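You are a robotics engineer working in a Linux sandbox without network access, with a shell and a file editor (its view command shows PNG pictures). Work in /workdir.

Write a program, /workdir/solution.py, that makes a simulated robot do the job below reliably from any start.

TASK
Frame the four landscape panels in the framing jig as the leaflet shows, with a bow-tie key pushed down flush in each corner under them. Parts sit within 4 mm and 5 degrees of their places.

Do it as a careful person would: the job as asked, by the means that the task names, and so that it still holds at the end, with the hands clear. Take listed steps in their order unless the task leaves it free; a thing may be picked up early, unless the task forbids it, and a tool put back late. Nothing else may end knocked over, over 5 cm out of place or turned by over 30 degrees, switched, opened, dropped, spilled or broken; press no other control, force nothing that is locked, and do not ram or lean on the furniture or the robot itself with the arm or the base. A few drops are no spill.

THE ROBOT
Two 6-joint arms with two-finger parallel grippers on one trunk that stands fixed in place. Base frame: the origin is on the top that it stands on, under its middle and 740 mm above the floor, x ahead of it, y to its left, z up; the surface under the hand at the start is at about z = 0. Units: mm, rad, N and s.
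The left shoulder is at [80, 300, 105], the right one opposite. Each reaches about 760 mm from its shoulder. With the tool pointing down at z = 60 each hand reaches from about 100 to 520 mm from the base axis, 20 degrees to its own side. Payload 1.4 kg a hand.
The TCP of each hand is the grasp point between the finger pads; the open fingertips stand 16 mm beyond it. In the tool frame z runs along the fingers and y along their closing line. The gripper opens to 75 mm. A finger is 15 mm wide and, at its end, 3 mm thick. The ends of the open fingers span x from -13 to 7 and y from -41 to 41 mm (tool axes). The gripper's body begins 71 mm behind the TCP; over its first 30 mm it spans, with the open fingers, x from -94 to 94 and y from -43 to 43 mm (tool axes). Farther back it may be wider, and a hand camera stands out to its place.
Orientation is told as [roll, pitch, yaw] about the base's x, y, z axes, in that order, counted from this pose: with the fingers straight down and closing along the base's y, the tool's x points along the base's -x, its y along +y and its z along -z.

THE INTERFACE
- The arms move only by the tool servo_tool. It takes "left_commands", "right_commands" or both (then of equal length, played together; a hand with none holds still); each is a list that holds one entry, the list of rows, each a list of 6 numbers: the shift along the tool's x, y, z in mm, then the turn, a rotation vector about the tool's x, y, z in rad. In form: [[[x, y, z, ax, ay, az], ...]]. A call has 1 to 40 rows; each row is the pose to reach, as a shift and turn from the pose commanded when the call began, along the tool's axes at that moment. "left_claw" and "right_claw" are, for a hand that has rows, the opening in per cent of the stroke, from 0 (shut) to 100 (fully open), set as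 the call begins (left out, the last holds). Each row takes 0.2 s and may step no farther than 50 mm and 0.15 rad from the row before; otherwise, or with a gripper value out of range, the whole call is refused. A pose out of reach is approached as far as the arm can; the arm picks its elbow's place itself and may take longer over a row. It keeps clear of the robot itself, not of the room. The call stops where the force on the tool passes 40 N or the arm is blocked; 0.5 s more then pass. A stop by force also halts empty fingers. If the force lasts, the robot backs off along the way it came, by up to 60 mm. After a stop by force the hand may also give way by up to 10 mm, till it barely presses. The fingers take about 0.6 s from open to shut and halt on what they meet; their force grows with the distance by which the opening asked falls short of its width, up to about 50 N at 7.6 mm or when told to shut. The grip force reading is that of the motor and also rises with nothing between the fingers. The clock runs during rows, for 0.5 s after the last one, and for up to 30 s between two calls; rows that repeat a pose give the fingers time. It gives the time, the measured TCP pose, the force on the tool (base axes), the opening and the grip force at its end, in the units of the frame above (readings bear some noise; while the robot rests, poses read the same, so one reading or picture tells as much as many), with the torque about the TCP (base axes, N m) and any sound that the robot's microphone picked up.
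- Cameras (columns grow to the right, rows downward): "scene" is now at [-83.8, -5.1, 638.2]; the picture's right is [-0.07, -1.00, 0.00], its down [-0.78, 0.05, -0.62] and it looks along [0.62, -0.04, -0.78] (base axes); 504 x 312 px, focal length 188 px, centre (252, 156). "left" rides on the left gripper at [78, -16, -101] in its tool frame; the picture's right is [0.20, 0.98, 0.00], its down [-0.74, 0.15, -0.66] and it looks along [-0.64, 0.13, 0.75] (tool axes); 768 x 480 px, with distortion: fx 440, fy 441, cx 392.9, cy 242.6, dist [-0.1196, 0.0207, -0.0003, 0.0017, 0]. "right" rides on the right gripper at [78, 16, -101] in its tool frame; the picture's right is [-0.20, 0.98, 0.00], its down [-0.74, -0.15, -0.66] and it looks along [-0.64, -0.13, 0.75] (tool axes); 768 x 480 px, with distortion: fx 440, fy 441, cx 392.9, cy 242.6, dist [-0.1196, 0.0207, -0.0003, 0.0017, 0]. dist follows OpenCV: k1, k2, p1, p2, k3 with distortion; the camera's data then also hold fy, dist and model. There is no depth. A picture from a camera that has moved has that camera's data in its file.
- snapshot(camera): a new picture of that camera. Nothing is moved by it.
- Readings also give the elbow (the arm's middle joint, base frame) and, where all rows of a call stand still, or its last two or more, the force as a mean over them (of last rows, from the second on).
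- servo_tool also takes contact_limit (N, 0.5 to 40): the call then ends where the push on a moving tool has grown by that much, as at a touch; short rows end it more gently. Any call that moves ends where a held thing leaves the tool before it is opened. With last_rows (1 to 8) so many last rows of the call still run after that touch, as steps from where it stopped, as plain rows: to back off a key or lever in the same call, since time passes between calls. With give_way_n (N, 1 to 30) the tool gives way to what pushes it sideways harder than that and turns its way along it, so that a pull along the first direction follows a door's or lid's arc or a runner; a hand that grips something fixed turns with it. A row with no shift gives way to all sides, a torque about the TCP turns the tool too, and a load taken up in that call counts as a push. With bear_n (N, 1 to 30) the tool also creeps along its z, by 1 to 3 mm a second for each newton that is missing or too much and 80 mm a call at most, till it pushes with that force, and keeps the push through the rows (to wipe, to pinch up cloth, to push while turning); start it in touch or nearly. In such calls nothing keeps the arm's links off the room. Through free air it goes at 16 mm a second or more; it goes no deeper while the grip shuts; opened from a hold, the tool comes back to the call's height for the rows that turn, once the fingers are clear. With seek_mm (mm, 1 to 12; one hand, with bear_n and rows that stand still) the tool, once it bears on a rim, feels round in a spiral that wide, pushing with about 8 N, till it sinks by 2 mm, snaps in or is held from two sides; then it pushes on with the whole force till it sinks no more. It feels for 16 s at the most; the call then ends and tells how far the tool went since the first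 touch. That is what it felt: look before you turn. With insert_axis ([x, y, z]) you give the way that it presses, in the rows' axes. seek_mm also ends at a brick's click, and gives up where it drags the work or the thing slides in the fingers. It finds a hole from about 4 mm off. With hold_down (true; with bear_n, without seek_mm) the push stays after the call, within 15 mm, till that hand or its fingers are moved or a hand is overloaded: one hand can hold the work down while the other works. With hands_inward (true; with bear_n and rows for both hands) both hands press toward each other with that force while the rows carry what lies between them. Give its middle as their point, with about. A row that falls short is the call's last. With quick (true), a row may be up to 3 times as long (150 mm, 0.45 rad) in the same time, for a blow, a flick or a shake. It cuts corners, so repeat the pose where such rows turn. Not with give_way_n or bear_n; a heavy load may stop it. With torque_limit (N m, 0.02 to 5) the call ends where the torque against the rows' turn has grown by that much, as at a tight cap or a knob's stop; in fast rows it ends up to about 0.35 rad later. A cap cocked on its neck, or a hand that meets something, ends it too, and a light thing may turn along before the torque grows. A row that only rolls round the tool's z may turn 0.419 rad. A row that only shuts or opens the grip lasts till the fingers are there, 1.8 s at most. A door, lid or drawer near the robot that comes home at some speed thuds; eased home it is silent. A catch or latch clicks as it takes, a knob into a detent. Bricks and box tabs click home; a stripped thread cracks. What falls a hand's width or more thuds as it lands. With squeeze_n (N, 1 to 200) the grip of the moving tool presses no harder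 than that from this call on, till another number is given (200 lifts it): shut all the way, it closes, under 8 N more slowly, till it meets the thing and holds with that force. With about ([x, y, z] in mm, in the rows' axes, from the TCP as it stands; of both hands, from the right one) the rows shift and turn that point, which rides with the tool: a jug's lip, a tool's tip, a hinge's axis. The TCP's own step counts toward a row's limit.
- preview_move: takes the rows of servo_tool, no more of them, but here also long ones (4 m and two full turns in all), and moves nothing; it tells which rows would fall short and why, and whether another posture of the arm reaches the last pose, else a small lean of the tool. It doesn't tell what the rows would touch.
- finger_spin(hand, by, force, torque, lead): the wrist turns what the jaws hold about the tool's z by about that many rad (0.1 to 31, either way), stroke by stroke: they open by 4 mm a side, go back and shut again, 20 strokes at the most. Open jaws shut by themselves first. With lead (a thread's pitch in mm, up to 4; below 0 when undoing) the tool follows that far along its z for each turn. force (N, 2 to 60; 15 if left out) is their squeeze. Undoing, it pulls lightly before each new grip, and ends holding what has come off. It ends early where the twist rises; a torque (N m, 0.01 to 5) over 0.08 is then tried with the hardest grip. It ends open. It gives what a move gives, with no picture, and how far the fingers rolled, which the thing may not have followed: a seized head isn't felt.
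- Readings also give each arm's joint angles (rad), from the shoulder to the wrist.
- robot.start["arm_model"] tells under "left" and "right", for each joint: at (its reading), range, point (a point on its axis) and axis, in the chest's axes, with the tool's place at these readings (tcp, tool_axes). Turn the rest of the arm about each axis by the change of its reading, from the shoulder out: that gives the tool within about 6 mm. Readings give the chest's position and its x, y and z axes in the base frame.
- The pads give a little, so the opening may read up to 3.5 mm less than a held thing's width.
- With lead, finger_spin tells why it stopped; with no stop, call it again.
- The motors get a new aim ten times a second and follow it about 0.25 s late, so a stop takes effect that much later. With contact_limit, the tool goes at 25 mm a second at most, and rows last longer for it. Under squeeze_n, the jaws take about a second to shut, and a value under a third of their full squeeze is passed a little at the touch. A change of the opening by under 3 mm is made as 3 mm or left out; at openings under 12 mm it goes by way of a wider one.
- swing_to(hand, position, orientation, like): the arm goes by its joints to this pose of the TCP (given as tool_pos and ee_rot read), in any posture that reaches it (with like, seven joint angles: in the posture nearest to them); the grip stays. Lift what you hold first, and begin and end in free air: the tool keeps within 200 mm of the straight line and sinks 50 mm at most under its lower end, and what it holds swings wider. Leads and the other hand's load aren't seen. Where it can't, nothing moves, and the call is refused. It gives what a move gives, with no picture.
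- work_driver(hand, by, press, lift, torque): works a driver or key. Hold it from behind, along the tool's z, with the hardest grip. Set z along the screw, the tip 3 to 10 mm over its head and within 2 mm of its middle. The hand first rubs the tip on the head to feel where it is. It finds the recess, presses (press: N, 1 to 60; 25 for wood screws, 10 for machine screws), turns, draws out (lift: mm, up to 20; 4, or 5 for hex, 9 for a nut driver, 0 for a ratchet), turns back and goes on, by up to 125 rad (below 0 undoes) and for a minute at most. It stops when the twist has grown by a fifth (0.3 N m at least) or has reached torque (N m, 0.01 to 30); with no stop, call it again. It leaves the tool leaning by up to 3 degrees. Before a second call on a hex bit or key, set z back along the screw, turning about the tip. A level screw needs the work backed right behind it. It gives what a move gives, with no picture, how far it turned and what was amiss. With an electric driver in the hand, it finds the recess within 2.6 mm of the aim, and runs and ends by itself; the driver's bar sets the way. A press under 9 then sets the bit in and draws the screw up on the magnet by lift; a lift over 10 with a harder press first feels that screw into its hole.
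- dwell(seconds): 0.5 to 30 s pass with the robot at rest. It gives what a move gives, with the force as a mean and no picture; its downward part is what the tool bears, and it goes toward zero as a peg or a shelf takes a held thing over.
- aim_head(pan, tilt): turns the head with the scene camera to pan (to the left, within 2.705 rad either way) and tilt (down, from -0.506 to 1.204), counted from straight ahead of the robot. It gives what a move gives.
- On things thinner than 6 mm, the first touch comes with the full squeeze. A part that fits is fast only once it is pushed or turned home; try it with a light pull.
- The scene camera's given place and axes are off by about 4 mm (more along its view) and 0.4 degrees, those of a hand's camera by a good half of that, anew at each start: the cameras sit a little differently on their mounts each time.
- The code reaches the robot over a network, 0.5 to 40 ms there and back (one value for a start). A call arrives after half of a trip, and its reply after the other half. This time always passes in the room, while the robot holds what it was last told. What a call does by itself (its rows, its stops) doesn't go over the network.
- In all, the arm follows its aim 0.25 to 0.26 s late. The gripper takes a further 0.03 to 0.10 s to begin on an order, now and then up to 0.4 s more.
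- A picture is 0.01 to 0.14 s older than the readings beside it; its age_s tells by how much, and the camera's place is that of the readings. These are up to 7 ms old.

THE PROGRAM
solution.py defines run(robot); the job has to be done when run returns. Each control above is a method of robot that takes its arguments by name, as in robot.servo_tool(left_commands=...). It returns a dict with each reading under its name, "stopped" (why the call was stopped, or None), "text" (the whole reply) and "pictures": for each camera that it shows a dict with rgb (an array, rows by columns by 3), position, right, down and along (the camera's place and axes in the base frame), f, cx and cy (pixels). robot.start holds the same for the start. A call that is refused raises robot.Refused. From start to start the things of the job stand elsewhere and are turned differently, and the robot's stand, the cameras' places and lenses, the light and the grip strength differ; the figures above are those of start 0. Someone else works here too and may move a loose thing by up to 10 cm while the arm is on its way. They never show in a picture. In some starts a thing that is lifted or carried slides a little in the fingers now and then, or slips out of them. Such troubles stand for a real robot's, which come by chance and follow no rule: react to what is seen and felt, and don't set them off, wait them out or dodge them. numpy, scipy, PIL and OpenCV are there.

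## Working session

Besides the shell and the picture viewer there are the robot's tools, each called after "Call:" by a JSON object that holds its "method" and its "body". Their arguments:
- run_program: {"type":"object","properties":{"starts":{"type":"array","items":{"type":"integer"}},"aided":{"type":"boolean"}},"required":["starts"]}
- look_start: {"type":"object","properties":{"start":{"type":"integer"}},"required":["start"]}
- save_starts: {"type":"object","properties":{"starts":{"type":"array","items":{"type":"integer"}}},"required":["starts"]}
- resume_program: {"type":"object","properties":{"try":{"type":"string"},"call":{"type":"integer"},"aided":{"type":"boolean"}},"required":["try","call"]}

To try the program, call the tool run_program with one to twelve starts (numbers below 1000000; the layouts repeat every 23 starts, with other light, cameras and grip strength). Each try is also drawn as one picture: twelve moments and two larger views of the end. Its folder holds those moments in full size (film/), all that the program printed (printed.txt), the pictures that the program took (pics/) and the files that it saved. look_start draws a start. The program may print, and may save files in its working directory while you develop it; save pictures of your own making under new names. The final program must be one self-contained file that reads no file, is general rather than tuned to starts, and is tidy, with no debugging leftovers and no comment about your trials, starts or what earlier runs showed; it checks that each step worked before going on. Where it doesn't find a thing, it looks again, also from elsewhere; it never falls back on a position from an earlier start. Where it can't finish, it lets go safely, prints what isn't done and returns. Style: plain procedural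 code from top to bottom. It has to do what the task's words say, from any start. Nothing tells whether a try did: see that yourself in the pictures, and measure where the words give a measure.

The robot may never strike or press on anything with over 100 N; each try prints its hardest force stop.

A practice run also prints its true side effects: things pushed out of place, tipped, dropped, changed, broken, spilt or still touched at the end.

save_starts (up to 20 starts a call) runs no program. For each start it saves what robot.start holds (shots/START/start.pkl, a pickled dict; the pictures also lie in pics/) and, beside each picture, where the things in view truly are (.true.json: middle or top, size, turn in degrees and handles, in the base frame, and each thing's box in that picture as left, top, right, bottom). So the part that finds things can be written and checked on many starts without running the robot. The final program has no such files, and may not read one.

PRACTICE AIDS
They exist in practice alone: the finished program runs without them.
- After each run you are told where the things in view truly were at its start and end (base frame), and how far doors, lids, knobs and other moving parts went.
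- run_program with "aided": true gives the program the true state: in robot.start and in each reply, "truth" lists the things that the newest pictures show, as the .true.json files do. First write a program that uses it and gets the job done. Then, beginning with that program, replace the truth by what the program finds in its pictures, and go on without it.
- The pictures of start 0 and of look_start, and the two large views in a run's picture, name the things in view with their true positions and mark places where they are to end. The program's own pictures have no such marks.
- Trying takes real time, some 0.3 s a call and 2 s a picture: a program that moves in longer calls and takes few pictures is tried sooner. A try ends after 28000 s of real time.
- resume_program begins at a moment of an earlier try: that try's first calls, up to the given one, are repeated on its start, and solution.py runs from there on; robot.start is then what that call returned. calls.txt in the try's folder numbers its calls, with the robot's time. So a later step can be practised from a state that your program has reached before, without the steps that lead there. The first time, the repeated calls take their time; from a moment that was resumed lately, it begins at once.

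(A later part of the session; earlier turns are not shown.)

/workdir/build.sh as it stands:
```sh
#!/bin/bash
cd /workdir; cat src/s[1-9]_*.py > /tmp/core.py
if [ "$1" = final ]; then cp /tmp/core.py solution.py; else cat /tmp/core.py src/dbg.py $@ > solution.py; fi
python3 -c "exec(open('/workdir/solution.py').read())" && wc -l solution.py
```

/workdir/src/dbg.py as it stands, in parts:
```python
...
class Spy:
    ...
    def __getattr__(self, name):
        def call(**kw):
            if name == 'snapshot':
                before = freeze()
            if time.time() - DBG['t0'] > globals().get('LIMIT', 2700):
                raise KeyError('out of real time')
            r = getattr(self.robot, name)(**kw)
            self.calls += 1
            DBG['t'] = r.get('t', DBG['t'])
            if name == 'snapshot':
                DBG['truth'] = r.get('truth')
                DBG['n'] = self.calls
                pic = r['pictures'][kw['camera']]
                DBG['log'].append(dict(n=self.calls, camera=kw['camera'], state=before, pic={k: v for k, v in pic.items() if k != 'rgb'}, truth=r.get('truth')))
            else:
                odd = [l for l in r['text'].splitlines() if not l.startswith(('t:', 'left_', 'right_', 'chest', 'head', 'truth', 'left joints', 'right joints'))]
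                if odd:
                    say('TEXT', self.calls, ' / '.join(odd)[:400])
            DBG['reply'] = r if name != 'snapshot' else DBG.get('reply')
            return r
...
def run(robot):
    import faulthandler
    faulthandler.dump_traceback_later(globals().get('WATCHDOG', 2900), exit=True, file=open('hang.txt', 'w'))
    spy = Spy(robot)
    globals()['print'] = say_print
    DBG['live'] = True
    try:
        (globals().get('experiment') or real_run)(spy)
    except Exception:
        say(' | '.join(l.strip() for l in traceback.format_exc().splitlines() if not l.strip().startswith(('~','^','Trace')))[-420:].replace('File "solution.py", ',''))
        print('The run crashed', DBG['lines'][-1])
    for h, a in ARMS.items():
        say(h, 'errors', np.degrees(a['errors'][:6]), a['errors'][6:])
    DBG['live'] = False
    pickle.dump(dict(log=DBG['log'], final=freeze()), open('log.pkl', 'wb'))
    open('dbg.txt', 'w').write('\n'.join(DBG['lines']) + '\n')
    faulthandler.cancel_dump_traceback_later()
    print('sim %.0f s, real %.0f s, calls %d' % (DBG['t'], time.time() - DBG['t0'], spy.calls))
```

```bash
cd /workdir && cat src/s8_task.py
```

```text
# ---------------------------------------------------------------- the three kinds of joint

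def jostled():
    """Work on the frame may have shifted the rails between their blocks."""
    for rail in resting(*RAIL_HALF):
        loosen(rail, DRIFT * 0.8 * rail['placed'])


def seat_rail(robot, hand, place, option):
    """Lowers the rail between the blocks, sets it against its stops and centres it along them.

    A long rail comes down well inside the blocks. A short one comes down outside the long rails and is drawn in to their mitres."""
    kind = ARMS[hand]['held']['kind']

    def at(along, inward, height):
        return jig()['pose'] @ place @ pose([along, inward, height])

    def path(step, *stops):
        tools = [tool_of(hand)] + [tool_for(hand, at(*stop)) for stop in stops]
        return [tool for a, b in zip(tools, tools[1:]) for tool in straight(a, b, step)]
    start, top = (4, 22) if kind == 'long' else (-4, 44)
    for attempt in range(3):
        inward, swing = (4 if kind == 'long' else 1) + 2.5 * attempt, 2.5 * attempt
        line_up_over(robot, hand, lambda: at(0, start, top), (1.4, 1.7))
        glide(robot, hand, path(7, (0, start, 17)))
        ease(robot, hand, path(2.5, (0, inward, 15), (swing, inward, 11), (-swing, inward, 7), (0, inward, 1.5)), -1.5 * UP)
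        jostled()
        check_hold(robot, hand)
        height = offset_of(held_pose(hand), place)[2]
        if height < 5:
            break
        start -= 2.5 * (height > 15.5)
        slide(robot, hand, raised(tool_of(hand), max(top - height, 3)), 7)
    else:
        raise Trouble('the %s rail does not go down between the blocks' % kind)
    for _ in range(4):
        ease(robot, hand, path(1.5, (0, -1, 1.5)), -0.8 * at(0, 0, 0)[:3, 1])
        ease(robot, hand, path(1.5, (0, -1, -1.5)), -0.8 * at(0, 0, 0)[:3, 1])
        jostled()
        rail = release(robot, hand, 20)
        look(robot, hand, rail)
        miss = offset_of(rail['pose'], place)
        if not rail['seen'] or abs(miss[0]) < 0.5 and abs(miss[1]) + 100 * abs(miss[5]) < 1.0:
            break
        close_on(robot, hand, rail, option)
    if ARMS[hand]['held'] is not None:
        release(robot, hand, 20)
    return rail


def seat_of(place):
    """Where the two notches of a corner meet, going by the rails as they were last seen."""
    nominal, halves = jig()['pose'] @ place, []
    for rail in resting(*RAIL_HALF):
        inset = NOTCH_AT / 2 ** 0.5
        ends = apply(rail['pose'], [(end * (RAIL_HALF[rail['kind']] - inset), inset - 24, LEDGE_TOP - KEY_TOP) for end in (1, -1)])
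        halves += [end for end in ends if np.linalg.norm(end - nominal[:3, 3]) < 8]
    return pose(np.mean(halves, axis=0), nominal[:3, :3]) if len(halves) == 2 else nominal


def insert_key(robot, hand, place):
    """Dips one corner of the key into the long rail's notch, slides it into the notch's corner, rights it and lowers it."""
    key, side = ARMS[hand]['held'], side_of(place)

    def at(*entry):
        return seat_of(place) @ key_entry(side, *entry)

    def path(rows, start, end):
        return [tool_for(hand, at(*step)) for step in np.linspace(start, end, rows + 1)[1:]]

    def height():
        return (inverse(seat_of(place)) @ held_pose(hand))[2, 3]
    outward = seat_of(place)[:3, :3] @ unit([side, -1, 0])
    for inset in (3, 2, 4, 3):
        over, dipped = (-inset, KEY_TOP + 3, 1), (-inset, KEY_TOP - 2.5, 1)
        cornered, righted = (1, KEY_TOP - 2.5, 1), (0.5, KEY_TOP - 4.5, 0)
        line_up_over(robot, hand, lambda: at(*over), (1.3, 1.5))
        ease(robot, hand, path(4, over, dipped), -1.2 * UP)
        ease(robot, hand, path(4, dipped, cornered), 2 * outward - 1.2 * UP)
        ease(robot, hand, path(7, cornered, righted), outward - 3 * UP)
        jostled()
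        for force, swing in ((2, 0), (4, 2), (8, 3)):
            low = max(height() - 2.5, KEY_HOLD)
            stops = [seat_of(place) @ pose([0, swing * step, low]) for step in (1, 1, -1, -1, 0, 0)[-6 if swing else -2:]]
            ease(robot, hand, [tool_for(hand, stop) for stop in stops], -force * UP)
            check_hold(robot, hand)
            if height() < KEY_HOLD + 2.5:
                return release(robot, hand, 6)
            if height() > KEY_TOP - 3 and swing:
                break
        ray = key['grip'][:3, 3] - ARMS[hand]['mount'][:3, 3]
        key['grip'] = moved(key['grip'], ray * np.clip(KEY_TOP - height(), -2, 2) / (tool_of(hand)[2, :3] @ ray))
        slide(robot, hand, raised(tool_of(hand), 8), 4)
    raise Trouble('the key does not go into its notches')


def seat_key(robot, hand, place, option):
    """Puts the key in, then pushes on its top with the fingertips until they are level with the ledge."""
    key = insert_key(robot, hand, place)
    put(key, seat_of(place), [0.2, 0.2, 0.2, 0.005, 0.005, 0.005])

    def above():
        tips = apply(tool_of(hand), [(x, 0, FINGER_TIP - 0.7) for x in (-5.8, 6.1)])
        return np.average(tips, axis=0, weights=np.exp(tips[0, 2] - tips[:, 2])) - apply(seat_of(place), KEY_TOP * UP)
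    flush = moved(tool_of(hand), -above())
    slide(robot, hand, raised(flush, 11), 4)
    set_fingers(robot, hand, 13)
    for force in (0, 0, 0, 3, 8, 14, 20, 26):
        ease(robot, hand, [raised(flush, max(above()[2] - 4, 0))] * 2, -force * UP)
        if force:
            look(robot, hand)
            if above()[2] < 1.3:
                return key
    forget(key)
    STATE['lost_at'] = key['pose'][:3, 3]
    raise Trouble('the key does not go down flush')


def seat_panel(robot, hand, place, option):
    """Lowers the panel onto the pointed pegs, which centre it."""
    def at(height):
        return jig()['pose'] @ place @ pose([0, 0, height])
    for _ in range(3):
        line_up_over(robot, hand, lambda: at(20), (1.0, 1.0))
        ease(robot, hand, straight(tool_of(hand), tool_for(hand, at(-2.5)), 3))
        check_hold(robot, hand)
        if offset_of(held_pose(hand), place)[2] < 3:
            return release(robot, hand, 7)
        slide(robot, hand, raised(tool_of(hand), 12), 4)
    raise Trouble('the panel does not go down on its pegs')


# ---------------------------------------------------------------- the job

def loose_parts(kind):
    return [part for part in resting(kind) if not part['placed']]


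def find(robot, kind):
    """Looks for a lost part where it was last. If none is at hand then, looks with the head camera and all over the table."""
    point, lacking = STATE.pop('lost_at', None), missing(kind)
    if point is not None and lacking:
        near, far = sorted(SIDE, key=lambda hand: np.linalg.norm(point - arm_base(hand)))
        for hand, aside in ((near, 0), (near, 0.7), (near, -0.7), (far, 0)):
            if missing(kind) >= lacking:
                inspect(robot, hand, point, 280, aside)
    if not loose_parts(kind):
        STATE['searches'] += 1
        if kind != 'key':
            survey(robot)
    for hand, spot in LOOKOUTS:
        if not loose_parts(kind):
            inspect(robot, hand, spot, 340, (-0.6, 0.6, 0)[STATE['searches'] % 3])
    if not loose_parts(kind):
        raise Trouble('no %s part can be found' % kind)


def advance(robot, kind):
    """Makes one move toward seating a part of this kind: to its place, or to where it can be taken better."""
    find(robot, kind)
    loose, goals = loose_parts(kind), goals_for(kind)
    loose = [part for part in loose if on_jig(part) and kind != 'key'] or loose
    plan = plan_move(loose, goals) or STATE['daring'] and plan_clearing(loose, goals)
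    if not plan:
        STATE['lost_at'], STATE['daring'] = loose[0]['pose'][:3, 3], STATE['daring'] + 1
        forget(loose[0])
        raise Trouble('there is no way to move the %s part as it seems to lie' % kind)
    hand, undo = plan['hand'], inverse(plan['option']['grip'])
    STATE['aim'] = hand, plan['part']['pose'] @ plan['alias'] @ undo
    if not approach(robot, plan):
        return
    pick(robot, plan)
    askew = plan['option'].get('askew', np.eye(4))
    STATE.update(aim=(hand, plan['goal'] @ askew @ undo), daring=0)
    if not plan['final']:
        set_down(robot, hand, plan['goal'], askew)
        return
    place = min(places_for(kind), key=lambda place: distance(jig()['pose'] @ place, plan['goal']))
    travel(robot, hand, hover_for(hand, tool_for(hand, plan['goal'])))
    check_hold(robot, hand)
    part = (seat_rail if kind in RAIL_HALF else seat_key if kind == 'key' else seat_panel)(robot, hand, place, plan['option'])
    part['placed'], part['place'] = True, place
    rise(robot, hand)
    set_fingers(robot, hand, 75)
    look(robot, hand, part)
    if kind != 'key':
        confirm(robot, hand, part)


def sits_right(part):
    miss = offset_of(part['pose'], part['place'])
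    reach = np.ptp(part['shape']['corners'], axis=0).max() / 2
    limit = 1.6 if part['kind'] in RAIL_HALF else 3
    return part['seen'] and abs(miss[:2]).max() < limit and abs(miss[5]) * reach < limit and abs(miss[2]) < 3 and tilt_of(part['pose']) < 0.06


def confirm(robot, hand, part):
    """A part that does not seem to sit right is looked at again from higher up, and counts as loose if it is so."""
    for aside in (0, 0.6):
        tool = vantage(hand, part['pose'][:3, 3], 280, aside)
        if sits_right(part) or tool is None:
            return
        loosen(part, [3, 3, 2, 0.03, 0.03, 0.03])
        part['placed'] = False
        travel(robot, hand, tool, 75)
        look(robot, hand, part)
        part['placed'] = sits_right(part)


def seated(kind):
    return sum(part['placed'] for part in resting(kind))


def bring(robot, kind):
    """Seats all parts of this kind, trying anew after whatever goes wrong."""
    for _ in range(8 + 6 * COUNTS[kind]):
        STATE['aim'] = None
        try:
            if seated(kind) < COUNTS[kind]:
                advance(robot, kind)
        except (Trouble, robot.Refused) as trouble:
            print(trouble)
            STATE['failed'] += [STATE['aim']] if STATE['aim'] else []
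            recover(robot)
    if seated(kind) < COUNTS[kind]:
        raise Trouble('the %s parts could not all be placed' % kind)


def prepare(robot):
    """Finds the cameras' places on the hands, then the parts, learning the arms' errors on the way."""
    for hand in SIDE:
        park(robot, hand)
        calibrate_mount(robot, hand)
    for pan, tilt in ((-0.17, 1.02), (0.0, 0.9), (-0.4, 1.0)):
        if missing('jig'):
            survey(robot, pan, tilt)
    if missing('jig'):
        raise Trouble('the jig cannot be found')
    for hand, spot in LOOKOUTS:
        try:
            inspect(robot, hand, spot)
        except (Trouble, robot.Refused) as trouble:
            print(trouble)
            recover(robot)
    STATE['surveyed'] = True


def run(robot):
    begin(robot)
    try:
        prepare(robot)
        for kind in ORDER:
            bring(robot, kind)
    except (Trouble, robot.Refused) as trouble:
        print(trouble)
        recover(robot)
    for hand in SIDE:
        try:
            park(robot, hand)
        except (Trouble, robot.Refused) as trouble:
            print(trouble)
    undone = ['%d x %s' % (COUNTS[kind] - seated(kind), kind) for kind in ORDER if seated(kind) < COUNTS[kind]]
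    print('Not placed: ' + ', '.join(undone) if undone else 'The frame is finished.')
```

```bash
cd /workdir && sed -i "s/globals().get('LIMIT', 2700)/globals().get('LIMIT', 3300)/; s/globals().get('WATCHDOG', 2900)/globals().get('WATCHDOG', 3500)/" src/dbg.py && ./build.sh
```

```text
2177 solution.py
```

Call:
{"method": "run_program", "body": {"starts": [0,10,11,13,19,1,2,4,5,14,15,16], "aided": true}}

```text
start 0: the program ran to its end; ended at 1166 s after 637 calls; force stops 0; side effects: none; picture: runs/031_start0/film.png
truly, at the start (base frame, mm): framing jig middle [287.0, -130.0, 13.0], turned 3.0 degrees; long frame rail middle [319.0, 79.0, 27.0], turned -2.0 degrees; short frame rail middle [470.0, 271.0, 27.0], turned -86.0 degrees; bow-tie key middle [187.0, 156.0, 16.0], turned 151.0 degrees; bow-tie key middle [162.0, 295.0, 13.0], turned -174.0 degrees; long frame rail middle [312.0, -390.0, 27.0], turned 178.0 degrees; short frame rail middle [426.0, -547.0, 27.0], turned 88.0 degrees; bow-tie key middle [119.0, -528.0, 7.0], turned -81.0 degrees; green landscape panel middle [343.0, -534.0, 21.0], turned 175.0 degrees; yellow landscape panel middle [276.0, 312.0, 21.0], turned 179.0 degrees; orange landscape panel middle [246.0, -591.0, 21.0], turned -5.0 degrees; blue landscape panel middle [360.0, 221.0, 21.0], turned 1.0 degrees; moulding board middle [323.0, 192.0, 5.0], turned -92.0 degrees; framing leaflet middle [628.0, -279.0, 133.0], turned -92.0 degrees; picture board middle [309.0, -504.0, 5.0], turned -92.0 degrees; paint pail middle [778.0, 307.0, 88.0], turned 12.0 degrees
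truly, at the end (base frame, mm): framing jig middle [287.0, -130.0, 13.0], turned 3.0 degrees; long frame rail middle [291.0, -205.0, 32.0], turned 3.0 degrees; short frame rail middle [168.0, -135.0, 32.0], turned -87.0 degrees; bow-tie key middle [161.0, 290.0, 11.0], turned 180.0 degrees; long frame rail middle [283.0, -55.0, 32.0], turned -177.0 degrees; short frame rail middle [406.0, -124.0, 32.0], turned 93.0 degrees; green landscape panel middle [343.0, -534.0, 21.0], turned 175.0 degrees; yellow landscape panel middle [277.0, 312.0, 21.0], turned 179.0 degrees; orange landscape panel middle [246.0, -591.0, 21.0], turned -5.0 degrees; blue landscape panel middle [360.0, 221.0, 21.0], turned 1.0 degrees; picture board middle [309.0, -504.0, 5.0], turned -92.0 degrees
truly, parts that move: titanium white pail handle turns from -126 (shut) to 126 (open) degrees: 126 at the start, 126 to 126 on the way, 126 at the end
Not placed: 1 x key, 1 x green, 1 x yellow, 1 x orange, 1 x blue
sim 1166 s, real 1931 s, calls 637

start 10: the program ran to its end; ended at 931 s after 518 calls; force stops 0; side effects: none; picture: runs/031_start10/film.png
truly, at the start (base frame, mm): framing jig middle [315.0, -100.0, 13.0], turned -90.0 degrees; long frame rail middle [315.0, 116.0, 27.0], turned 0.0 degrees; short frame rail middle [484.0, 278.0, 25.0], turned -72.0 degrees; bow-tie key middle [155.0, 17.0, 7.0], turned -163.0 degrees; bow-tie key middle [143.0, 296.0, 7.0], turned -158.0 degrees; long frame rail middle [315.0, -316.0, 27.0], turned -180.0 degrees; short frame rail middle [449.0, -539.0, 27.0], turned -89.0 degrees; bow-tie key middle [147.0, -587.0, 7.0], turned 85.0 degrees; green landscape panel middle [361.0, -437.0, 21.0], turned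 2.0 degrees; yellow landscape panel middle [269.0, 305.0, 21.0], turned -170.0 degrees; orange landscape panel middle [269.0, -490.0, 21.0], turned -21.0 degrees; blue landscape panel middle [350.0, 260.0, 21.0], turned 3.0 degrees; moulding board middle [315.0, 230.0, 5.0], turned -90.0 degrees; picture board middle [315.0, -430.0, 5.0], turned -90.0 degrees; paint pail middle [778.0, 357.0, 88.0], turned 12.0 degrees; paint pail lid middle [778.0, 357.0, 171.0], turned 12.0 degrees
truly, at the end (base frame, mm): framing jig middle [315.0, -100.0, 13.0], turned -90.0 degrees; long frame rail middle [390.0, -100.0, 32.0], turned 90.0 degrees; short frame rail middle [314.0, 20.0, 32.0], turned -180.0 degrees; bow-tie key middle [247.0, 12.0, 24.0], turned -134.0 degrees; long frame rail middle [241.0, -100.0, 32.0], turned -90.0 degrees; short frame rail middle [316.0, -220.0, 32.0], turned 0.0 degrees; bow-tie key middle [383.0, -213.0, 24.0], turned 45.0 degrees; green landscape panel middle [315.0, -5.0, 44.0], turned -90.0 degrees; yellow landscape panel middle [316.0, -68.0, 44.0], turned -90.0 degrees; orange landscape panel middle [316.0, -131.0, 44.0], turned -90.0 degrees; blue landscape panel middle [316.0, -195.0, 44.0], turned -90.0 degrees; picture board middle [315.0, -430.0, 5.0], turned -90.0 degrees
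truly, parts that move: titanium white pail handle turns from -126 (shut) to 126 (open) degrees: 126 at the start, 126 to 126 on the way, 126 at the end
The frame is finished.
sim 931 s, real 1427 s, calls 518

start 11: the program ran to its end; ended at 1565 s after 812 calls; force stops 0; side effects: none; picture: runs/031_start11/film.png
truly, at the start (base frame, mm): framing jig middle [276.0, -126.0, 13.0], turned 174.0 degrees; long frame rail middle [306.0, 98.0, 27.0], turned 2.0 degrees; short frame rail middle [447.0, 291.0, 27.0], turned -59.0 degrees; bow-tie key middle [178.0, 172.0, 16.0], turned 11.0 degrees; bow-tie key middle [156.0, 269.0, 16.0], turned -22.0 degrees; long frame rail middle [319.0, -318.0, 27.0], turned 177.0 degrees; short frame rail middle [428.0, -478.0, 27.0], turned 87.0 degrees; bow-tie key middle [178.0, -365.0, 16.0], turned 58.0 degrees; bow-tie key middle [203.0, -557.0, 16.0], turned -128.0 degrees; green landscape panel middle [345.0, -463.0, 21.0], turned 174.0 degrees; yellow landscape panel middle [253.0, 240.0, 21.0], turned 1.0 degrees; orange landscape panel middle [216.0, -424.0, 21.0], turned 84.0 degrees; blue landscape panel middle [327.0, 277.0, 21.0], turned 7.0 degrees; moulding board middle [302.0, 212.0, 5.0], turned -88.0 degrees; picture board middle [312.0, -431.0, 5.0], turned -93.0 degrees; paint pail middle [778.0, 357.0, 88.0], turned 12.0 degrees
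truly, at the end (base frame, mm): framing jig middle [276.0, -126.0, 13.0], turned 174.0 degrees; long frame rail middle [268.0, -200.0, 32.0], turned -6.0 degrees; short frame rail middle [395.0, -137.0, 32.0], turned 84.0 degrees; long frame rail middle [284.0, -52.0, 32.0], turned 174.0 degrees; short frame rail middle [157.0, -114.0, 32.0], turned -96.0 degrees; green landscape panel middle [180.0, -115.0, 44.0], turned -5.0 degrees; yellow landscape panel middle [244.0, -122.0, 44.0], turned -5.0 degrees; orange landscape panel middle [307.0, -128.0, 44.0], turned -5.0 degrees; blue landscape panel middle [371.0, -135.0, 44.0], turned -5.0 degrees; picture board middle [312.0, -431.0, 5.0], turned -93.0 degrees
truly, parts that move: titanium white pail handle turns from -126 (shut) to 126 (open) degrees: 126 at the start, 126 to 126 on the way, 126 at the end
The frame is finished.
sim 1565 s, real 2481 s, calls 812

start 13: the program ran to its end; ended at 936 s after 532 calls; force stops 0; side effects: none; picture: runs/031_start13/film.png
truly, at the start (base frame, mm): framing jig middle [315.0, -100.0, 13.0], turned -90.0 degrees; long frame rail middle [315.0, 116.0, 27.0], turned 0.0 degrees; short frame rail middle [433.0, 270.0, 27.0], turned 90.0 degrees; bow-tie key middle [153.0, 33.0, 7.0], turned -27.0 degrees; bow-tie key middle [154.0, 301.0, 13.0], turned 136.0 degrees; long frame rail middle [295.0, -322.0, 27.0], turned 178.0 degrees; short frame rail middle [409.0, -479.0, 27.0], turned 88.0 degrees; bow-tie key middle [286.0, -594.0, 7.0], turned 7.0 degrees; bow-tie key middle [152.0, -554.0, 16.0], turned -151.0 degrees; green landscape panel middle [326.0, -467.0, 21.0], turned 175.0 degrees; yellow landscape panel middle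 [267.0, 260.0, 21.0], turned -1.0 degrees; orange landscape panel middle [243.0, -465.0, 21.0], turned 179.0 degrees; blue landscape panel middle [350.0, 260.0, 21.0], turned 3.0 degrees; moulding board middle [315.0, 230.0, 5.0], turned -90.0 degrees; picture board middle [292.0, -436.0, 5.0], turned -92.0 degrees; framing leaflet middle [606.0, -234.0, 133.0], turned -84.0 degrees
truly, at the end (base frame, mm): framing jig middle [315.0, -100.0, 13.0], turned -90.0 degrees; long frame rail middle [390.0, -100.0, 32.0], turned 90.0 degrees; short frame rail middle [315.0, 20.0, 32.0], turned -180.0 degrees; bow-tie key middle [248.0, 12.0, 24.0], turned 46.0 degrees; long frame rail middle [241.0, -101.0, 32.0], turned -90.0 degrees; short frame rail middle [314.0, -220.0, 32.0], turned 0.0 degrees; green landscape panel middle [316.0, -5.0, 44.0], turned -90.0 degrees; yellow landscape panel middle [315.0, -68.0, 44.0], turned -90.0 degrees; orange landscape panel middle [315.0, -132.0, 44.0], turned -90.0 degrees; blue landscape panel middle [315.0, -196.0, 44.0], turned -90.0 degrees; picture board middle [292.0, -436.0, 5.0], turned -92.0 degrees
truly, parts that move: titanium white pail handle turns from -126 (shut) to 126 (open) degrees: 126 at the start, 126 to 126 on the way, 126 at the end
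The frame is finished.
sim 936 s, real 1479 s, calls 532

start 19: the program ran to its end; ended at 1299 s after 507 calls; force stops 0; side effects: none; picture: runs/031_start19/film.png
truly, at the start (base frame, mm): framing jig middle [315.0, -150.0, 13.0], turned -90.0 degrees; long frame rail middle [315.0, 66.0, 27.0], turned 0.0 degrees; short frame rail middle [478.0, 201.0, 26.0], turned 128.0 degrees; bow-tie key middle [180.0, 133.0, 16.0], turned -118.0 degrees; bow-tie key middle [140.0, 270.0, 7.0], turned -9.0 degrees; long frame rail middle [315.0, -366.0, 27.0], turned -180.0 degrees; short frame rail middle [433.0, -520.0, 27.0], turned 90.0 degrees; bow-tie key middle [183.0, -480.0, 16.0], turned 15.0 degrees; bow-tie key middle [164.0, -614.0, 16.0], turned -56.0 degrees; green landscape panel middle [350.0, -510.0, 21.0], turned 177.0 degrees; yellow landscape panel middle [261.0, 185.0, 21.0], turned 14.0 degrees; orange landscape panel middle [267.0, -510.0, 21.0], turned -179.0 degrees; blue landscape panel middle [350.0, 210.0, 21.0], turned 3.0 degrees; moulding board middle [315.0, 180.0, 5.0], turned -90.0 degrees; framing leaflet middle [607.0, -281.0, 133.0], turned -85.0 degrees; picture board middle [315.0, -480.0, 5.0], turned -90.0 degrees
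truly, at the end (base frame, mm): framing jig middle [315.0, -150.0, 13.0], turned -90.0 degrees; long frame rail middle [390.0, -151.0, 32.0], turned 90.0 degrees; short frame rail middle [315.0, -32.0, 32.0], turned 180.0 degrees; bow-tie key middle [248.0, -38.0, 24.0], turned -136.0 degrees; bow-tie key middle [133.0, 342.0, 7.0], turned 2.0 degrees; long frame rail middle [241.0, -150.0, 32.0], turned -90.0 degrees; short frame rail middle [315.0, -270.0, 32.0], turned 0.0 degrees; bow-tie key middle [385.0, -32.0, 37.0], turned -128.0 degrees; green landscape panel middle [350.0, -510.0, 21.0], turned 177.0 degrees; yellow landscape panel middle [261.0, 185.0, 21.0], turned 14.0 degrees; orange landscape panel middle [267.0, -510.0, 21.0], turned -179.0 degrees; blue landscape panel middle [350.0, 210.0, 21.0], turned 3.0 degrees; picture board middle [315.0, -480.0, 5.0], turned -90.0 degrees
truly, parts that move: titanium white pail handle turns from -126 (shut) to 126 (open) degrees: 126 at the start, 126 to 126 on the way, 126 at the end
Not placed: 2 x key, 1 x green, 1 x yellow, 1 x orange, 1 x blue
sim 1299 s, real 1875 s, calls 507

start 1: the program ran to its end; ended at 872 s after 511 calls; force stops 0; side effects: none; picture: runs/031_start1/film.png
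truly, at the start (base frame, mm): framing jig middle [315.0, -150.0, 13.0], turned -90.0 degrees; long frame rail middle [322.0, 90.0, 27.0], turned 4.0 degrees; short frame rail middle [425.0, 276.0, 27.0], turned 94.0 degrees; bow-tie key middle [194.0, 175.0, 16.0], turned -96.0 degrees; bow-tie key middle [200.0, 304.0, 16.0], turned 65.0 degrees; long frame rail middle [317.0, -368.0, 27.0], turned 180.0 degrees; short frame rail middle [452.0, -562.0, 27.0], turned 86.0 degrees; bow-tie key middle [199.0, -488.0, 16.0], turned -25.0 degrees; bow-tie key middle [146.0, -533.0, 7.0], turned -74.0 degrees; green landscape panel middle [352.0, -513.0, 21.0], turned 177.0 degrees; yellow landscape panel middle [256.0, 272.0, 21.0], turned -178.0 degrees; orange landscape panel middle [269.0, -512.0, 21.0], turned -179.0 degrees; blue landscape panel middle [347.0, 236.0, 21.0], turned 7.0 degrees; moulding board middle [314.0, 204.0, 5.0], turned -86.0 degrees; framing leaflet middle [621.0, -277.0, 133.0], turned -90.0 degrees; picture board middle [317.0, -482.0, 5.0], turned -90.0 degrees
truly, at the end (base frame, mm): framing jig middle [315.0, -150.0, 13.0], turned -90.0 degrees; long frame rail middle [390.0, -151.0, 32.0], turned 90.0 degrees; short frame rail middle [314.0, -30.0, 32.0], turned 180.0 degrees; long frame rail middle [241.0, -150.0, 32.0], turned -90.0 degrees; short frame rail middle [315.0, -269.0, 32.0], turned 0.0 degrees; bow-tie key middle [382.0, -263.0, 24.0], turned 45.0 degrees; green landscape panel middle [315.0, -55.0, 44.0], turned -90.0 degrees; yellow landscape panel middle [316.0, -119.0, 44.0], turned -90.0 degrees; orange landscape panel middle [314.0, -182.0, 44.0], turned -90.0 degrees; blue landscape panel middle [315.0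, -246.0, 44.0], turned -90.0 degrees; picture board middle [317.0, -482.0, 5.0], turned -90.0 degrees
truly, parts that move: titanium white pail handle turns from -126 (shut) to 126 (open) degrees: 126 at the start, 126 to 126 on the way, 126 at the end
The frame is finished.
sim 872 s, real 1387 s, calls 511

start 2: the program ran to its end; ended at 1121 s after 629 calls; force stops 0; side effects: none; picture: runs/031_start2/film.png
truly, at the start (base frame, mm): framing jig middle [315.0, -100.0, 13.0], turned -90.0 degrees; long frame rail middle [320.0, 138.0, 27.0], turned 5.0 degrees; short frame rail middle [423.0, 302.0, 27.0], turned 95.0 degrees; bow-tie key middle [173.0, 185.0, 16.0], turned -13.0 degrees; long frame rail middle [319.0, -325.0, 27.0], turned -178.0 degrees; short frame rail middle [442.0, -474.0, 27.0], turned 92.0 degrees; bow-tie key middle [274.0, -614.0, 7.0], turned -48.0 degrees; bow-tie key middle [173.0, -558.0, 16.0], turned 80.0 degrees; green landscape panel middle [359.0, -467.0, 21.0], turned 179.0 degrees; yellow landscape panel middle [259.0, 277.0, 21.0], turned 4.0 degrees; orange landscape panel middle [276.0, -470.0, 21.0], turned -177.0 degrees; blue landscape panel middle [342.0, 284.0, 21.0], turned 8.0 degrees; moulding board middle [309.0, 251.0, 5.0], turned -85.0 degrees; picture board middle [323.0, -439.0, 5.0], turned -88.0 degrees; framing leaflet middle [614.0, -243.0, 133.0], turned -88.0 degrees; paint pail middle [778.0, 357.0, 88.0], turned 12.0 degrees
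truly, at the end (base frame, mm): framing jig middle [315.0, -100.0, 13.0], turned -90.0 degrees; long frame rail middle [390.0, -101.0, 32.0], turned 90.0 degrees; short frame rail middle [315.0, 18.0, 32.0], turned -180.0 degrees; long frame rail middle [240.0, -101.0, 32.0], turned -90.0 degrees; short frame rail middle [315.0, -220.0, 32.0], turned 0.0 degrees; bow-tie key middle [382.0, -213.0, 24.0], turned 43.0 degrees; green landscape panel middle [316.0, -5.0, 44.0], turned -90.0 degrees; yellow landscape panel middle [315.0, -68.0, 44.0], turned -90.0 degrees; orange landscape panel middle [315.0, -132.0, 44.0], turned -90.0 degrees; blue landscape panel middle [314.0, -196.0, 44.0], turned -90.0 degrees; picture board middle [323.0, -439.0, 5.0], turned -88.0 degrees
truly, parts that move: titanium white pail handle turns from -126 (shut) to 126 (open) degrees: 126 at the start, 126 to 126 on the way, 126 at the end
The frame is finished.
sim 1121 s, real 1836 s, calls 629

start 4: the program ran to its end; ended at 903 s after 537 calls; force stops 0; side effects: none; picture: runs/031_start4/film.png
truly, at the start (base frame, mm): framing jig middle [315.0, -150.0, 13.0], turned -90.0 degrees; long frame rail middle [305.0, 82.0, 27.0], turned 3.0 degrees; short frame rail middle [414.0, 242.0, 27.0], turned 93.0 degrees; bow-tie key middle [100.0, -14.0, 7.0], turned -168.0 degrees; bow-tie key middle [180.0, 328.0, 16.0], turned 59.0 degrees; long frame rail middle [319.0, -364.0, 27.0], turned 179.0 degrees; short frame rail middle [433.0, -521.0, 27.0], turned 89.0 degrees; bow-tie key middle [167.0, -438.0, 16.0], turned 103.0 degrees; bow-tie key middle [114.0, -577.0, 7.0], turned 33.0 degrees; green landscape panel middle [350.0, -509.0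, 21.0], turned 176.0 degrees; yellow landscape panel middle [249.0, 223.0, 21.0], turned 2.0 degrees; orange landscape panel middle [267.0, -507.0, 21.0], turned 180.0 degrees; blue landscape panel middle [332.0, 228.0, 21.0], turned 6.0 degrees; moulding board middle [299.0, 196.0, 5.0], turned -87.0 degrees; picture board middle [316.0, -478.0, 5.0], turned -91.0 degrees; paint pail lid middle [778.0, 307.0, 171.0], turned 12.0 degrees
truly, at the end (base frame, mm): framing jig middle [315.0, -150.0, 13.0], turned -90.0 degrees; long frame rail middle [389.0, -151.0, 32.0], turned 90.0 degrees; short frame rail middle [314.0, -31.0, 32.0], turned 180.0 degrees; bow-tie key middle [247.0, -38.0, 24.0], turned -133.0 degrees; bow-tie key middle [381.0, -263.0, 24.0], turned -134.0 degrees; long frame rail middle [240.0, -151.0, 32.0], turned -90.0 degrees; short frame rail middle [314.0, -270.0, 32.0], turned 0.0 degrees; bow-tie key middle [382.0, -38.0, 24.0], turned 135.0 degrees; green landscape panel middle [315.0, -55.0, 44.0], turned -90.0 degrees; yellow landscape panel middle [315.0, -118.0, 44.0], turned -90.0 degrees; orange landscape panel middle [315.0, -183.0, 44.0], turned -90.0 degrees; blue landscape panel middle [313.0, -246.0, 44.0], turned -90.0 degrees; picture board middle [316.0, -478.0, 5.0], turned -91.0 degrees
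truly, parts that move: titanium white pail handle turns from -126 (shut) to 126 (open) degrees: 126 at the start, 126 to 126 on the way, 126 at the end
The frame is finished.
sim 903 s, real 1502 s, calls 537

start 5: the program ran to its end; ended at 825 s after 468 calls; force stops 0; side effects: none; picture: runs/031_start5/film.png
truly, at the start (base frame, mm): framing jig middle [315.0, -150.0, 13.0], turned -90.0 degrees; long frame rail middle [297.0, 88.0, 27.0], turned -1.0 degrees; short frame rail middle [417.0, 240.0, 27.0], turned 89.0 degrees; bow-tie key middle [191.0, 159.0, 16.0], turned 33.0 degrees; bow-tie key middle [217.0, 333.0, 16.0], turned 168.0 degrees; long frame rail middle [303.0, -386.0, 27.0], turned 176.0 degrees; short frame rail middle [410.0, -547.0, 27.0], turned 86.0 degrees; bow-tie key middle [153.0, -468.0, 16.0], turned -3.0 degrees; bow-tie key middle [151.0, -549.0, 16.0], turned 19.0 degrees; green landscape panel middle [328.0, -532.0, 21.0], turned 173.0 degrees; yellow landscape panel middle [251.0, 233.0, 21.0], turned -2.0 degrees; orange landscape panel middle [214.0, -608.0, 21.0], turned -9.0 degrees; blue landscape panel middle [333.0, 265.0, 21.0], turned -7.0 degrees; moulding board middle [299.0, 202.0, 5.0], turned -91.0 degrees; framing leaflet middle [629.0, -293.0, 133.0], turned -88.0 degrees; picture board middle [295.0, -500.0, 5.0], turned -94.0 degrees
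truly, at the end (base frame, mm): framing jig middle [315.0, -150.0, 13.0], turned -90.0 degrees; long frame rail middle [389.0, -150.0, 32.0], turned 90.0 degrees; short frame rail middle [314.0, -30.0, 32.0], turned 180.0 degrees; long frame rail middle [241.0, -150.0, 32.0], turned -90.0 degrees; short frame rail middle [315.0, -270.0, 32.0], turned 0.0 degrees; bow-tie key middle [383.0, -262.0, 24.0], turned 45.0 degrees; green landscape panel middle [315.0, -55.0, 44.0], turned -90.0 degrees; yellow landscape panel middle [316.0, -119.0, 44.0], turned -90.0 degrees; orange landscape panel middle [316.0, -182.0, 44.0], turned -90.0 degrees; blue landscape panel middle [316.0, -245.0, 44.0], turned -90.0 degrees; picture board middle [295.0, -500.0, 5.0], turned -94.0 degrees
truly, parts that move: titanium white pail handle turns from -126 (shut) to 126 (open) degrees: 126 at the start, 126 to 126 on the way, 126 at the end
The frame is finished.
sim 824 s, real 1283 s, calls 468

start 14: the program ran to its end; ended at 943 s after 555 calls; force stops 0; side effects: none; picture: runs/031_start14/film.png
truly, at the start (base frame, mm): framing jig middle [315.0, -150.0, 13.0], turned -90.0 degrees; long frame rail middle [308.0, 86.0, 27.0], turned -1.0 degrees; short frame rail middle [429.0, 238.0, 27.0], turned 89.0 degrees; bow-tie key middle [98.0, -14.0, 7.0], turned -148.0 degrees; bow-tie key middle [207.0, 224.0, 16.0], turned -150.0 degrees; long frame rail middle [296.0, -393.0, 27.0], turned -175.0 degrees; short frame rail middle [427.0, -535.0, 27.0], turned 95.0 degrees; bow-tie key middle [192.0, -469.0, 16.0], turned -169.0 degrees; bow-tie key middle [165.0, -567.0, 16.0], turned -167.0 degrees; green landscape panel middle [344.0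, -533.0, 21.0], turned -178.0 degrees; yellow landscape panel middle [263.0, 231.0, 21.0], turned -2.0 degrees; orange landscape panel middle [251.0, -588.0, 21.0], turned 175.0 degrees; blue landscape panel middle [346.0, 230.0, 21.0], turned 2.0 degrees; moulding board middle [311.0, 200.0, 5.0], turned -91.0 degrees; framing leaflet middle [615.0, -299.0, 133.0], turned -93.0 degrees; picture board middle [306.0, -506.0, 5.0], turned -85.0 degrees
truly, at the end (base frame, mm): framing jig middle [315.0, -150.0, 13.0], turned -90.0 degrees; long frame rail middle [390.0, -150.0, 32.0], turned 90.0 degrees; short frame rail middle [314.0, -31.0, 32.0], turned -180.0 degrees; bow-tie key middle [248.0, -263.0, 24.0], turned -44.0 degrees; long frame rail middle [240.0, -150.0, 32.0], turned -90.0 degrees; short frame rail middle [315.0, -270.0, 32.0], turned 0.0 degrees; bow-tie key middle [382.0, -263.0, 24.0], turned -135.0 degrees; bow-tie key middle [382.0, -38.0, 24.0], turned -43.0 degrees; green landscape panel middle [315.0, -55.0, 44.0], turned -90.0 degrees; yellow landscape panel middle [315.0, -119.0, 44.0], turned -90.0 degrees; orange landscape panel middle [314.0, -182.0, 44.0], turned -89.0 degrees; blue landscape panel middle [315.0, -246.0, 44.0], turned -90.0 degrees; picture board middle [306.0, -506.0, 5.0], turned -85.0 degrees
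truly, parts that move: titanium white pail handle turns from -126 (shut) to 126 (open) degrees: 126 at the start, 126 to 126 on the way, 126 at the end
The frame is finished.
sim 943 s, real 1544 s, calls 555

start 15: the program ran to its end; ended at 872 s after 520 calls; force stops 0; side effects: none; picture: runs/031_start15/film.png
truly, at the start (base frame, mm): framing jig middle [315.0, -150.0, 13.0], turned -90.0 degrees; long frame rail middle [315.0, 66.0, 27.0], turned 0.0 degrees; short frame rail middle [480.0, 274.0, 26.0], turned 116.0 degrees; bow-tie key middle [90.0, 10.0, 7.0], turned 71.0 degrees; bow-tie key middle [235.0, 333.0, 7.0], turned 179.0 degrees; long frame rail middle [304.0, -370.0, 27.0], turned 178.0 degrees; short frame rail middle [418.0, -527.0, 27.0], turned 88.0 degrees; bow-tie key middle [155.0, -555.0, 16.0], turned 87.0 degrees; green landscape panel middle [335.0, -515.0, 21.0], turned 175.0 degrees; yellow landscape panel middle [267.0, 210.0, 21.0], turned -1.0 degrees; orange landscape panel middle [252.0, -512.0, 21.0], turned 179.0 degrees; blue landscape panel middle [350.0, 210.0, 21.0], turned 3.0 degrees; moulding board middle [315.0, 180.0, 5.0], turned -90.0 degrees; framing leaflet middle [613.0, -299.0, 133.0], turned -90.0 degrees; picture board middle [301.0, -484.0, 5.0], turned -92.0 degrees; paint pail middle [778.0, 307.0, 88.0], turned 12.0 degrees
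truly, at the end (base frame, mm): framing jig middle [315.0, -150.0, 13.0], turned -90.0 degrees; long frame rail middle [389.0, -150.0, 32.0], turned 90.0 degrees; short frame rail middle [316.0, -31.0, 32.0], turned -180.0 degrees; bow-tie key middle [248.0, -39.0, 24.0], turned 45.0 degrees; long frame rail middle [241.0, -151.0, 32.0], turned -90.0 degrees; short frame rail middle [315.0, -270.0, 32.0], turned 0.0 degrees; bow-tie key middle [382.0, -262.0, 24.0], turned 46.0 degrees; green landscape panel middle [316.0, -55.0, 44.0], turned -90.0 degrees; yellow landscape panel middle [316.0, -119.0, 44.0], turned -90.0 degrees; orange landscape panel middle [314.0, -182.0, 44.0], turned -90.0 degrees; blue landscape panel middle [316.0, -246.0, 44.0], turned -90.0 degrees; picture board middle [301.0, -484.0, 5.0], turned -92.0 degrees
truly, parts that move: titanium white pail handle turns from -126 (shut) to 126 (open) degrees: 126 at the start, 126 to 126 on the way, 126 at the end
The frame is finished.
sim 872 s, real 1411 s, calls 520

start 16: the program ran to its end; ended at 1231 s after 554 calls; force stops 0; side effects: none; picture: runs/031_start16/film.png
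truly, at the start (base frame, mm): framing jig middle [315.0, -150.0, 13.0], turned -90.0 degrees; long frame rail middle [305.0, 78.0, 27.0], turned 0.0 degrees; short frame rail middle [422.0, 233.0, 27.0], turned 90.0 degrees; bow-tie key middle [124.0, -21.0, 7.0], turned -179.0 degrees; bow-tie key middle [183.0, 333.0, 16.0], turned -10.0 degrees; long frame rail middle [291.0, -394.0, 27.0], turned -178.0 degrees; short frame rail middle [415.0, -543.0, 27.0], turned 92.0 degrees; bow-tie key middle [157.0, -526.0, 16.0], turned -126.0 degrees; green landscape panel middle [332.0, -536.0, 21.0], turned 179.0 degrees; yellow landscape panel middle [256.0, 222.0, 21.0], turned -1.0 degrees; orange landscape panel middle [249.0, -540.0, 21.0], turned -177.0 degrees; blue landscape panel middle [339.0, 222.0, 21.0], turned 3.0 degrees; moulding board middle [304.0, 192.0, 5.0], turned -90.0 degrees; framing leaflet middle [613.0, -295.0, 133.0], turned -85.0 degrees; picture board middle [296.0, -508.0, 5.0], turned -88.0 degrees; paint pail middle [778.0, 307.0, 88.0], turned 12.0 degrees
truly, at the end (base frame, mm): framing jig middle [315.0, -150.0, 13.0], turned -90.0 degrees; long frame rail middle [390.0, -150.0, 32.0], turned 90.0 degrees; short frame rail middle [316.0, -30.0, 32.0], turned 180.0 degrees; bow-tie key middle [383.0, -38.0, 24.0], turned 134.0 degrees; bow-tie key middle [248.0, -38.0, 24.0], turned -135.0 degrees; long frame rail middle [240.0, -151.0, 32.0], turned -90.0 degrees; short frame rail middle [315.0, -270.0, 32.0], turned 0.0 degrees; bow-tie key middle [257.0, -263.0, 37.0], turned -144.0 degrees; green landscape panel middle [332.0, -536.0, 21.0], turned 179.0 degrees; yellow landscape panel middle [256.0, 222.0, 21.0],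 turned -1.0 degrees; orange landscape panel middle [249.0, -539.0, 21.0], turned -177.0 degrees; blue landscape panel middle [339.0, 222.0, 21.0], turned 3.0 degrees; picture board middle [296.0, -508.0, 5.0], turned -88.0 degrees
truly, parts that move: titanium white pail handle turns from -126 (shut) to 126 (open) degrees: 126 at the start, 126 to 126 on the way, 126 at the end
Not placed: 2 x key, 1 x green, 1 x yellow, 1 x orange, 1 x blue
sim 1231 s, real 1829 s, calls 554
```

```bash
cd /workdir && W=1500 python3 dev/ev.py 031
```

```text
031_start0 92:lo(313,-394)R9 =1#64 139:lo(323,76)R17 =2#110 204:sh(478,268)L17 =1#158 281:sh(426,-553)R0 =1#212 370:sh(411,-130)R17 =2#244 413:ke(194,155)R26 !NOTCH 559:ke(118,-531)R26 !NOTCH 711:ke(410,-280)R9 !NOTCH 819:ke(412,28)R17 =1#507 880:ke(410,-275)R34 =2#545 941:ke(189,-440)R9 =3#577 !NOWAYx26 !the key parts could not all be placed !Not placed: 1 x key, 1 x green, 1 x yellow, 1 x orange, 1 x blue
031_start1 84:lo(314,-377)R9 =1#67 139:lo(329,84)R17 =2#96 181:sh(437,268)L17 =1#145 263:sh(444,-573)R9 =1#197 344:sh(310,-277)R9 =2#223 376:ke(137,-537)R26 =1#257 437:ke(189,-493)R26 =2#303 512:ke(204,173)L9 =3#339 574:ke(213,301)L2>relay =3#357 605:ke(160,1)R0 =4#401 689:gr(343,-524)R9 =1#427 729:ye(268,266)L34 =1#461 790:or(260,-518)R9 =1#483 826:bl(358,227)R34 =1#509 !FINISHED
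031_start10 88:lo(317,-316)R9 =1#75 150:lo(312,117)R26 =2#102 190:sh(453,-538)R17 =1#148 261:sh(472,280)L0 =1#151 271:sh(476,281)L0 =2#178 312:ke(152,18)R26 =1#214 377:ke(150,-588)R0 =2#252 442:ke(168,-409)R1>relay =2#270 472:ke(135,-1)R26 =3#315 !NOWAYx2 556:ke(139,301)L32>relay !the left arm fell short of a pose !NOWAYx5 605:ke(138,302)L23>relay =3#360 650:ke(140,-1)R26 =4#396 716:gr(363,-437)R0 =1#417 745:ye(263,307)L17 =1#445 795:or(271,-490)R0 =1#471 841:bl(346,262)L9>relay =0#490 876:bl(135,-22)R9 =1#516 !FINISHED
031_start11 88:lo(315,-318)R9 =1#62 135:lo(306,99)R17 =2#98 185:sh(449,295)L17 !NODOWN 265:sh(260,122)R26 =1#170 317:sh(428,-479)R9 =1#200 363:sh(157,-111)R9 =1#247 425:sh(157,-111)R9 =2#273 457:ke(199,-558)R0 =1#318 535:ke(179,179)R26 =2#351 !NOWAY 590:ke(157,275)L32>relay =2#376 !NOWAY 643:ke(138,48)L17 =2#380 667:ke(137,49)L9 !NOTCH !NOWAY 840:ke(106,29)R26 =3#526 !NOWAYx2 1010:ke(174,-363)R0>relay =3#560 !NOWAYx2 1065:ke(136,43)R9 !NOTCH !NOWAY !there is no way for the right arm !NOWAY 1219:ke(184,-300)R9 !there is no way for the right arm 1219:ke(184,-300)R9 !there is no way for the right arm 1219:ke(184,-300)R9 !there is no way for the right arm 1219:ke(184,-300)R26>relay !there is no way for the right arm 1219:ke(184,-300)R17>relay !there is no way for the right arm 1219:ke(184,-300)R9 !there is no way for the right arm 1219:ke(184,-300)L34>relay =3#642 1248:ke(189,-315)R9 =4#689 1334:gr(345,-462)R9 =1#710 1368:ye(252,244)L17 =1#735 1415:or(214,-423)R9>relay =0#755 1456:or(261,124)L26 =1#782 1508:bl(330,280)L34 =1#809 !FINISHED
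031_start13 93:lo(295,-325)R9 =1#72 152:lo(319,115)R26 =2#104 198:sh(438,269)L9 =1#148 269:sh(410,-482)R0 =2#196 348:ke(156,33)R26 =1#231 402:ke(151,-556)R26 =2#271 471:ke(286,-591)R123>relay =2#291 505:ke(147,-21)R0 =3#339 !NOWAYx2 590:ke(161,305)L53>relay =3#365 657:ke(164,4)R26 =4#410 723:gr(326,-471)R9 =1#432 755:ye(271,260)L17 =1#461 805:or(242,-466)R9 =1#484 843:bl(354,261)L9>relay =0#503 878:bl(135,1)R9 =1#530 !FINISHED
031_start14 87:lo(294,-397)R9 =1#67 140:lo(304,87)R17 =2#99 188:sh(426,239)L9 =1#137 250:sh(424,-537)R9 =2#187 329:ke(161,-571)R26 !UNSEEN 341:ke(188,-471)R26 =1#230 396:ke(160,-571)R9 =1#232 403:ke(198,-524)R26 =2#280 478:ke(203,226)R34 !NOTCH 598:ke(162,-19)L9 =3#386 668:ke(93,-14)L40>relay =3#407 701:ke(136,2)R9 =4#456 792:gr(340,-536)R9 =1#479 826:ye(259,233)R34 =1#502 860:or(245,-588)R9 =1#524 892:bl(342,232)R34 =1#553 !FINISHED
031_start15 89:lo(303,-373)R9 =1#62 133:lo(320,64)R17 =2#109 201:sh(487,271)L26 =1#158 280:sh(415,-533)R0 =2#188 332:ke(151,-557)R26 =1#238 419:ke(175,-416)R26 =2#273 475:ke(245,335)L9 =3#314 545:ke(94,11)R31>relay =3#335 586:ke(158,9)R0 =4#384 669:gr(332,-521)R9 =1#406 701:ye(275,209)R34 =1#437 746:or(248,-516)R9 =1#468 793:bl(358,209)R34 !a pose is out of reach 833:bl(362,199)R34 =1#518 !FINISHED
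031_start16 88:lo(293,-397)R9 =1#63 136:lo(310,76)R17 =2#108 203:sh(429,232)L17 =1#139 256:sh(418,-548)R26>relay =1#158 297:sh(135,-98)R0 =2#183 334:ke(128,-20)R26 =1#215 384:ke(160,-534)R0 !FLUSH 455:ke(189,-458)R26 =2#298 522:ke(191,335)L0 !FLUSH 611:ke(244,-47)R0>relay !MISS 643:ke(260,-275)L50>relay =2#362 685:ke(258,-277)R124>relay =2#369 710:ke(258,-277)R124>relay =2#376 732:ke(258,-277)R124>relay =2#383 758:ke(259,-265)R26 =2#392 !NOWAY !NOTFOUND !NOWAY 894:ke(244,-47)L11>relay !MISS 933:ke(239,-45)R0>relay !MISS 980:ke(254,-48)R9 =2#474 !NOWAY 995:ke(245,-47)R26 =2#480 1008:ke(244,-47)R34 =2#485 1022:ke(244,-47)R34 =2#490 1037:ke(244,-48)R26>relay =2#495 1056:ke(244,-48)R34 =2#500 1071:ke(244,-48)R34 =2#505 1086:ke(243,-48)R26>relay =2#510 1105:ke(244,-48)R34 =2#515 1119:ke(244,-48)R34 =2#520 1133:ke(244,-48)R34 =2#525 1148:ke(244,-48)R34 =2#530 1163:ke(244,-48)R34 =2#535 1177:ke(243,-48)R26>relay =2#540 1196:ke(244,-48)R34 =2#545 1211:ke(244,-48)R34 =2#550 !the key parts could not all be placed !Not placed: 2 x key, 1 x green, 1 x yellow, 1 x orange, 1 x blue
031_start19 91:lo(318,-364)R9 =1#74 152:lo(312,69)R17 =2#118 217:sh(472,208)L17 =1#160 285:sh(438,-516)R9 =2#192 339:ke(187,-480)R26 =1#224 391:ke(168,-635)R26 =1#226 395:ke(158,-620)R26 !FLUSH 465:ke(175,135)R0 =2#302 !NOWAY 522:ke(377,-25)R86>relay =2#306 !NOWAY 539:ke(135,277)L23>relay !UNSEEN 569:ke(378,-27)R91>relay =2#320 583:ke(385,-8)L129>relay =2#323 621:ke(381,-19)L129>relay =2#331 662:ke(131,274)L32>relay =2#339 680:ke(391,-33)R88>relay =2#342 696:ke(398,-17)L51>relay =2#345 735:ke(395,-25)L51>relay =2#353 778:ke(377,-26)R88>relay !MISS 804:ke(378,-25)L88>relay !MISS !NOWAY 837:ke(379,-29)L89>relay =2#388 891:ke(392,-33)R79>relay =2#401 !NOWAY 927:ke(379,-28)R86>relay =2#411 !NOWAY 976:ke(378,-25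)L97>relay !a pose is out of reach 987:ke(378,-27)R103>relay =2#429 1013:ke(379,-27)L90>relay !MISS 1051:ke(378,-27)R103>relay =2#453 1083:ke(375,-20)L119>relay =2#462 1120:ke(393,-26)R52>relay =2#468 1164:ke(374,-22)L119>relay =2#479 1216:ke(375,-23)R116>relay =2#493 1268:ke(379,-28)R26>relay =2#505 !the key parts could not all be placed !Not placed: 2 x key, 1 x green, 1 x yellow, 1 x orange, 1 x blue
031_start2 89:lo(310,-329)R9 =1#70 149:lo(313,135)R34 =2#98 189:sh(418,300)L9 =1#141 257:sh(432,-479)R9 =2#177 319:ke(262,-618)R26 =1#210 376:ke(159,-561)R26 =2#246 438:ke(166,185)L9 =3#289 517:ke(157,357)L11>relay =3#309 552:ke(136,2)R0 !NOTCH 677:ke(160,-224)R0 !NOTCH 785:ke(161,-224)R0 =4#503 897:gr(347,-473)R9 =0#505 905:gr(407,-391)R9 =1#533 945:ye(250,275)L17 =1#556 985:or(262,-474)R9 =1#583 1030:bl(335,285)L9>relay =0#602 1066:bl(137,-75)R9 =1#627 !FINISHED
031_start4 88:lo(333,-367)R9 =0#31 91:lo(315,-388)R9 =1#73 148:lo(320,83)R17 =2#105 195:sh(430,243)L17 =1#151 268:sh(447,-523)R0 =2#185 324:ke(180,-438)R9 !NOTCH 451:ke(126,-580)R26 =1#296 512:ke(409,-351)R9 =2#332 569:ke(112,-12)R26 =3#363 614:ke(196,332)L12>relay =3#383 651:ke(135,-0)R34 =4#435 749:gr(362,-512)R9 =1#458 782:ye(262,225)R34 =1#483 820:or(279,-508)R9 =1#506 853:bl(346,230)R34 =1#535 !FINISHED
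031_start5 88:lo(310,-387)R9 =1#57 126:lo(297,88)R26 =2#84 164:sh(416,243)L17 =1#130 238:sh(421,-547)R9 =2#177 315:ke(161,-471)R26 =1#211 374:ke(191,159)R26 =2#250 442:ke(214,335)L9 =3#287 506:ke(159,-555)R9 =4#334 590:gr(338,-533)R9 =1#359 628:ye(250,234)R34 !UNSEEN 640:ye(250,234)L17 =1#392 688:or(223,-610)R9>relay =0#411 726:or(110,-100)R9 =1#433 765:bl(331,268)R34 =1#466 !FINISHED
```

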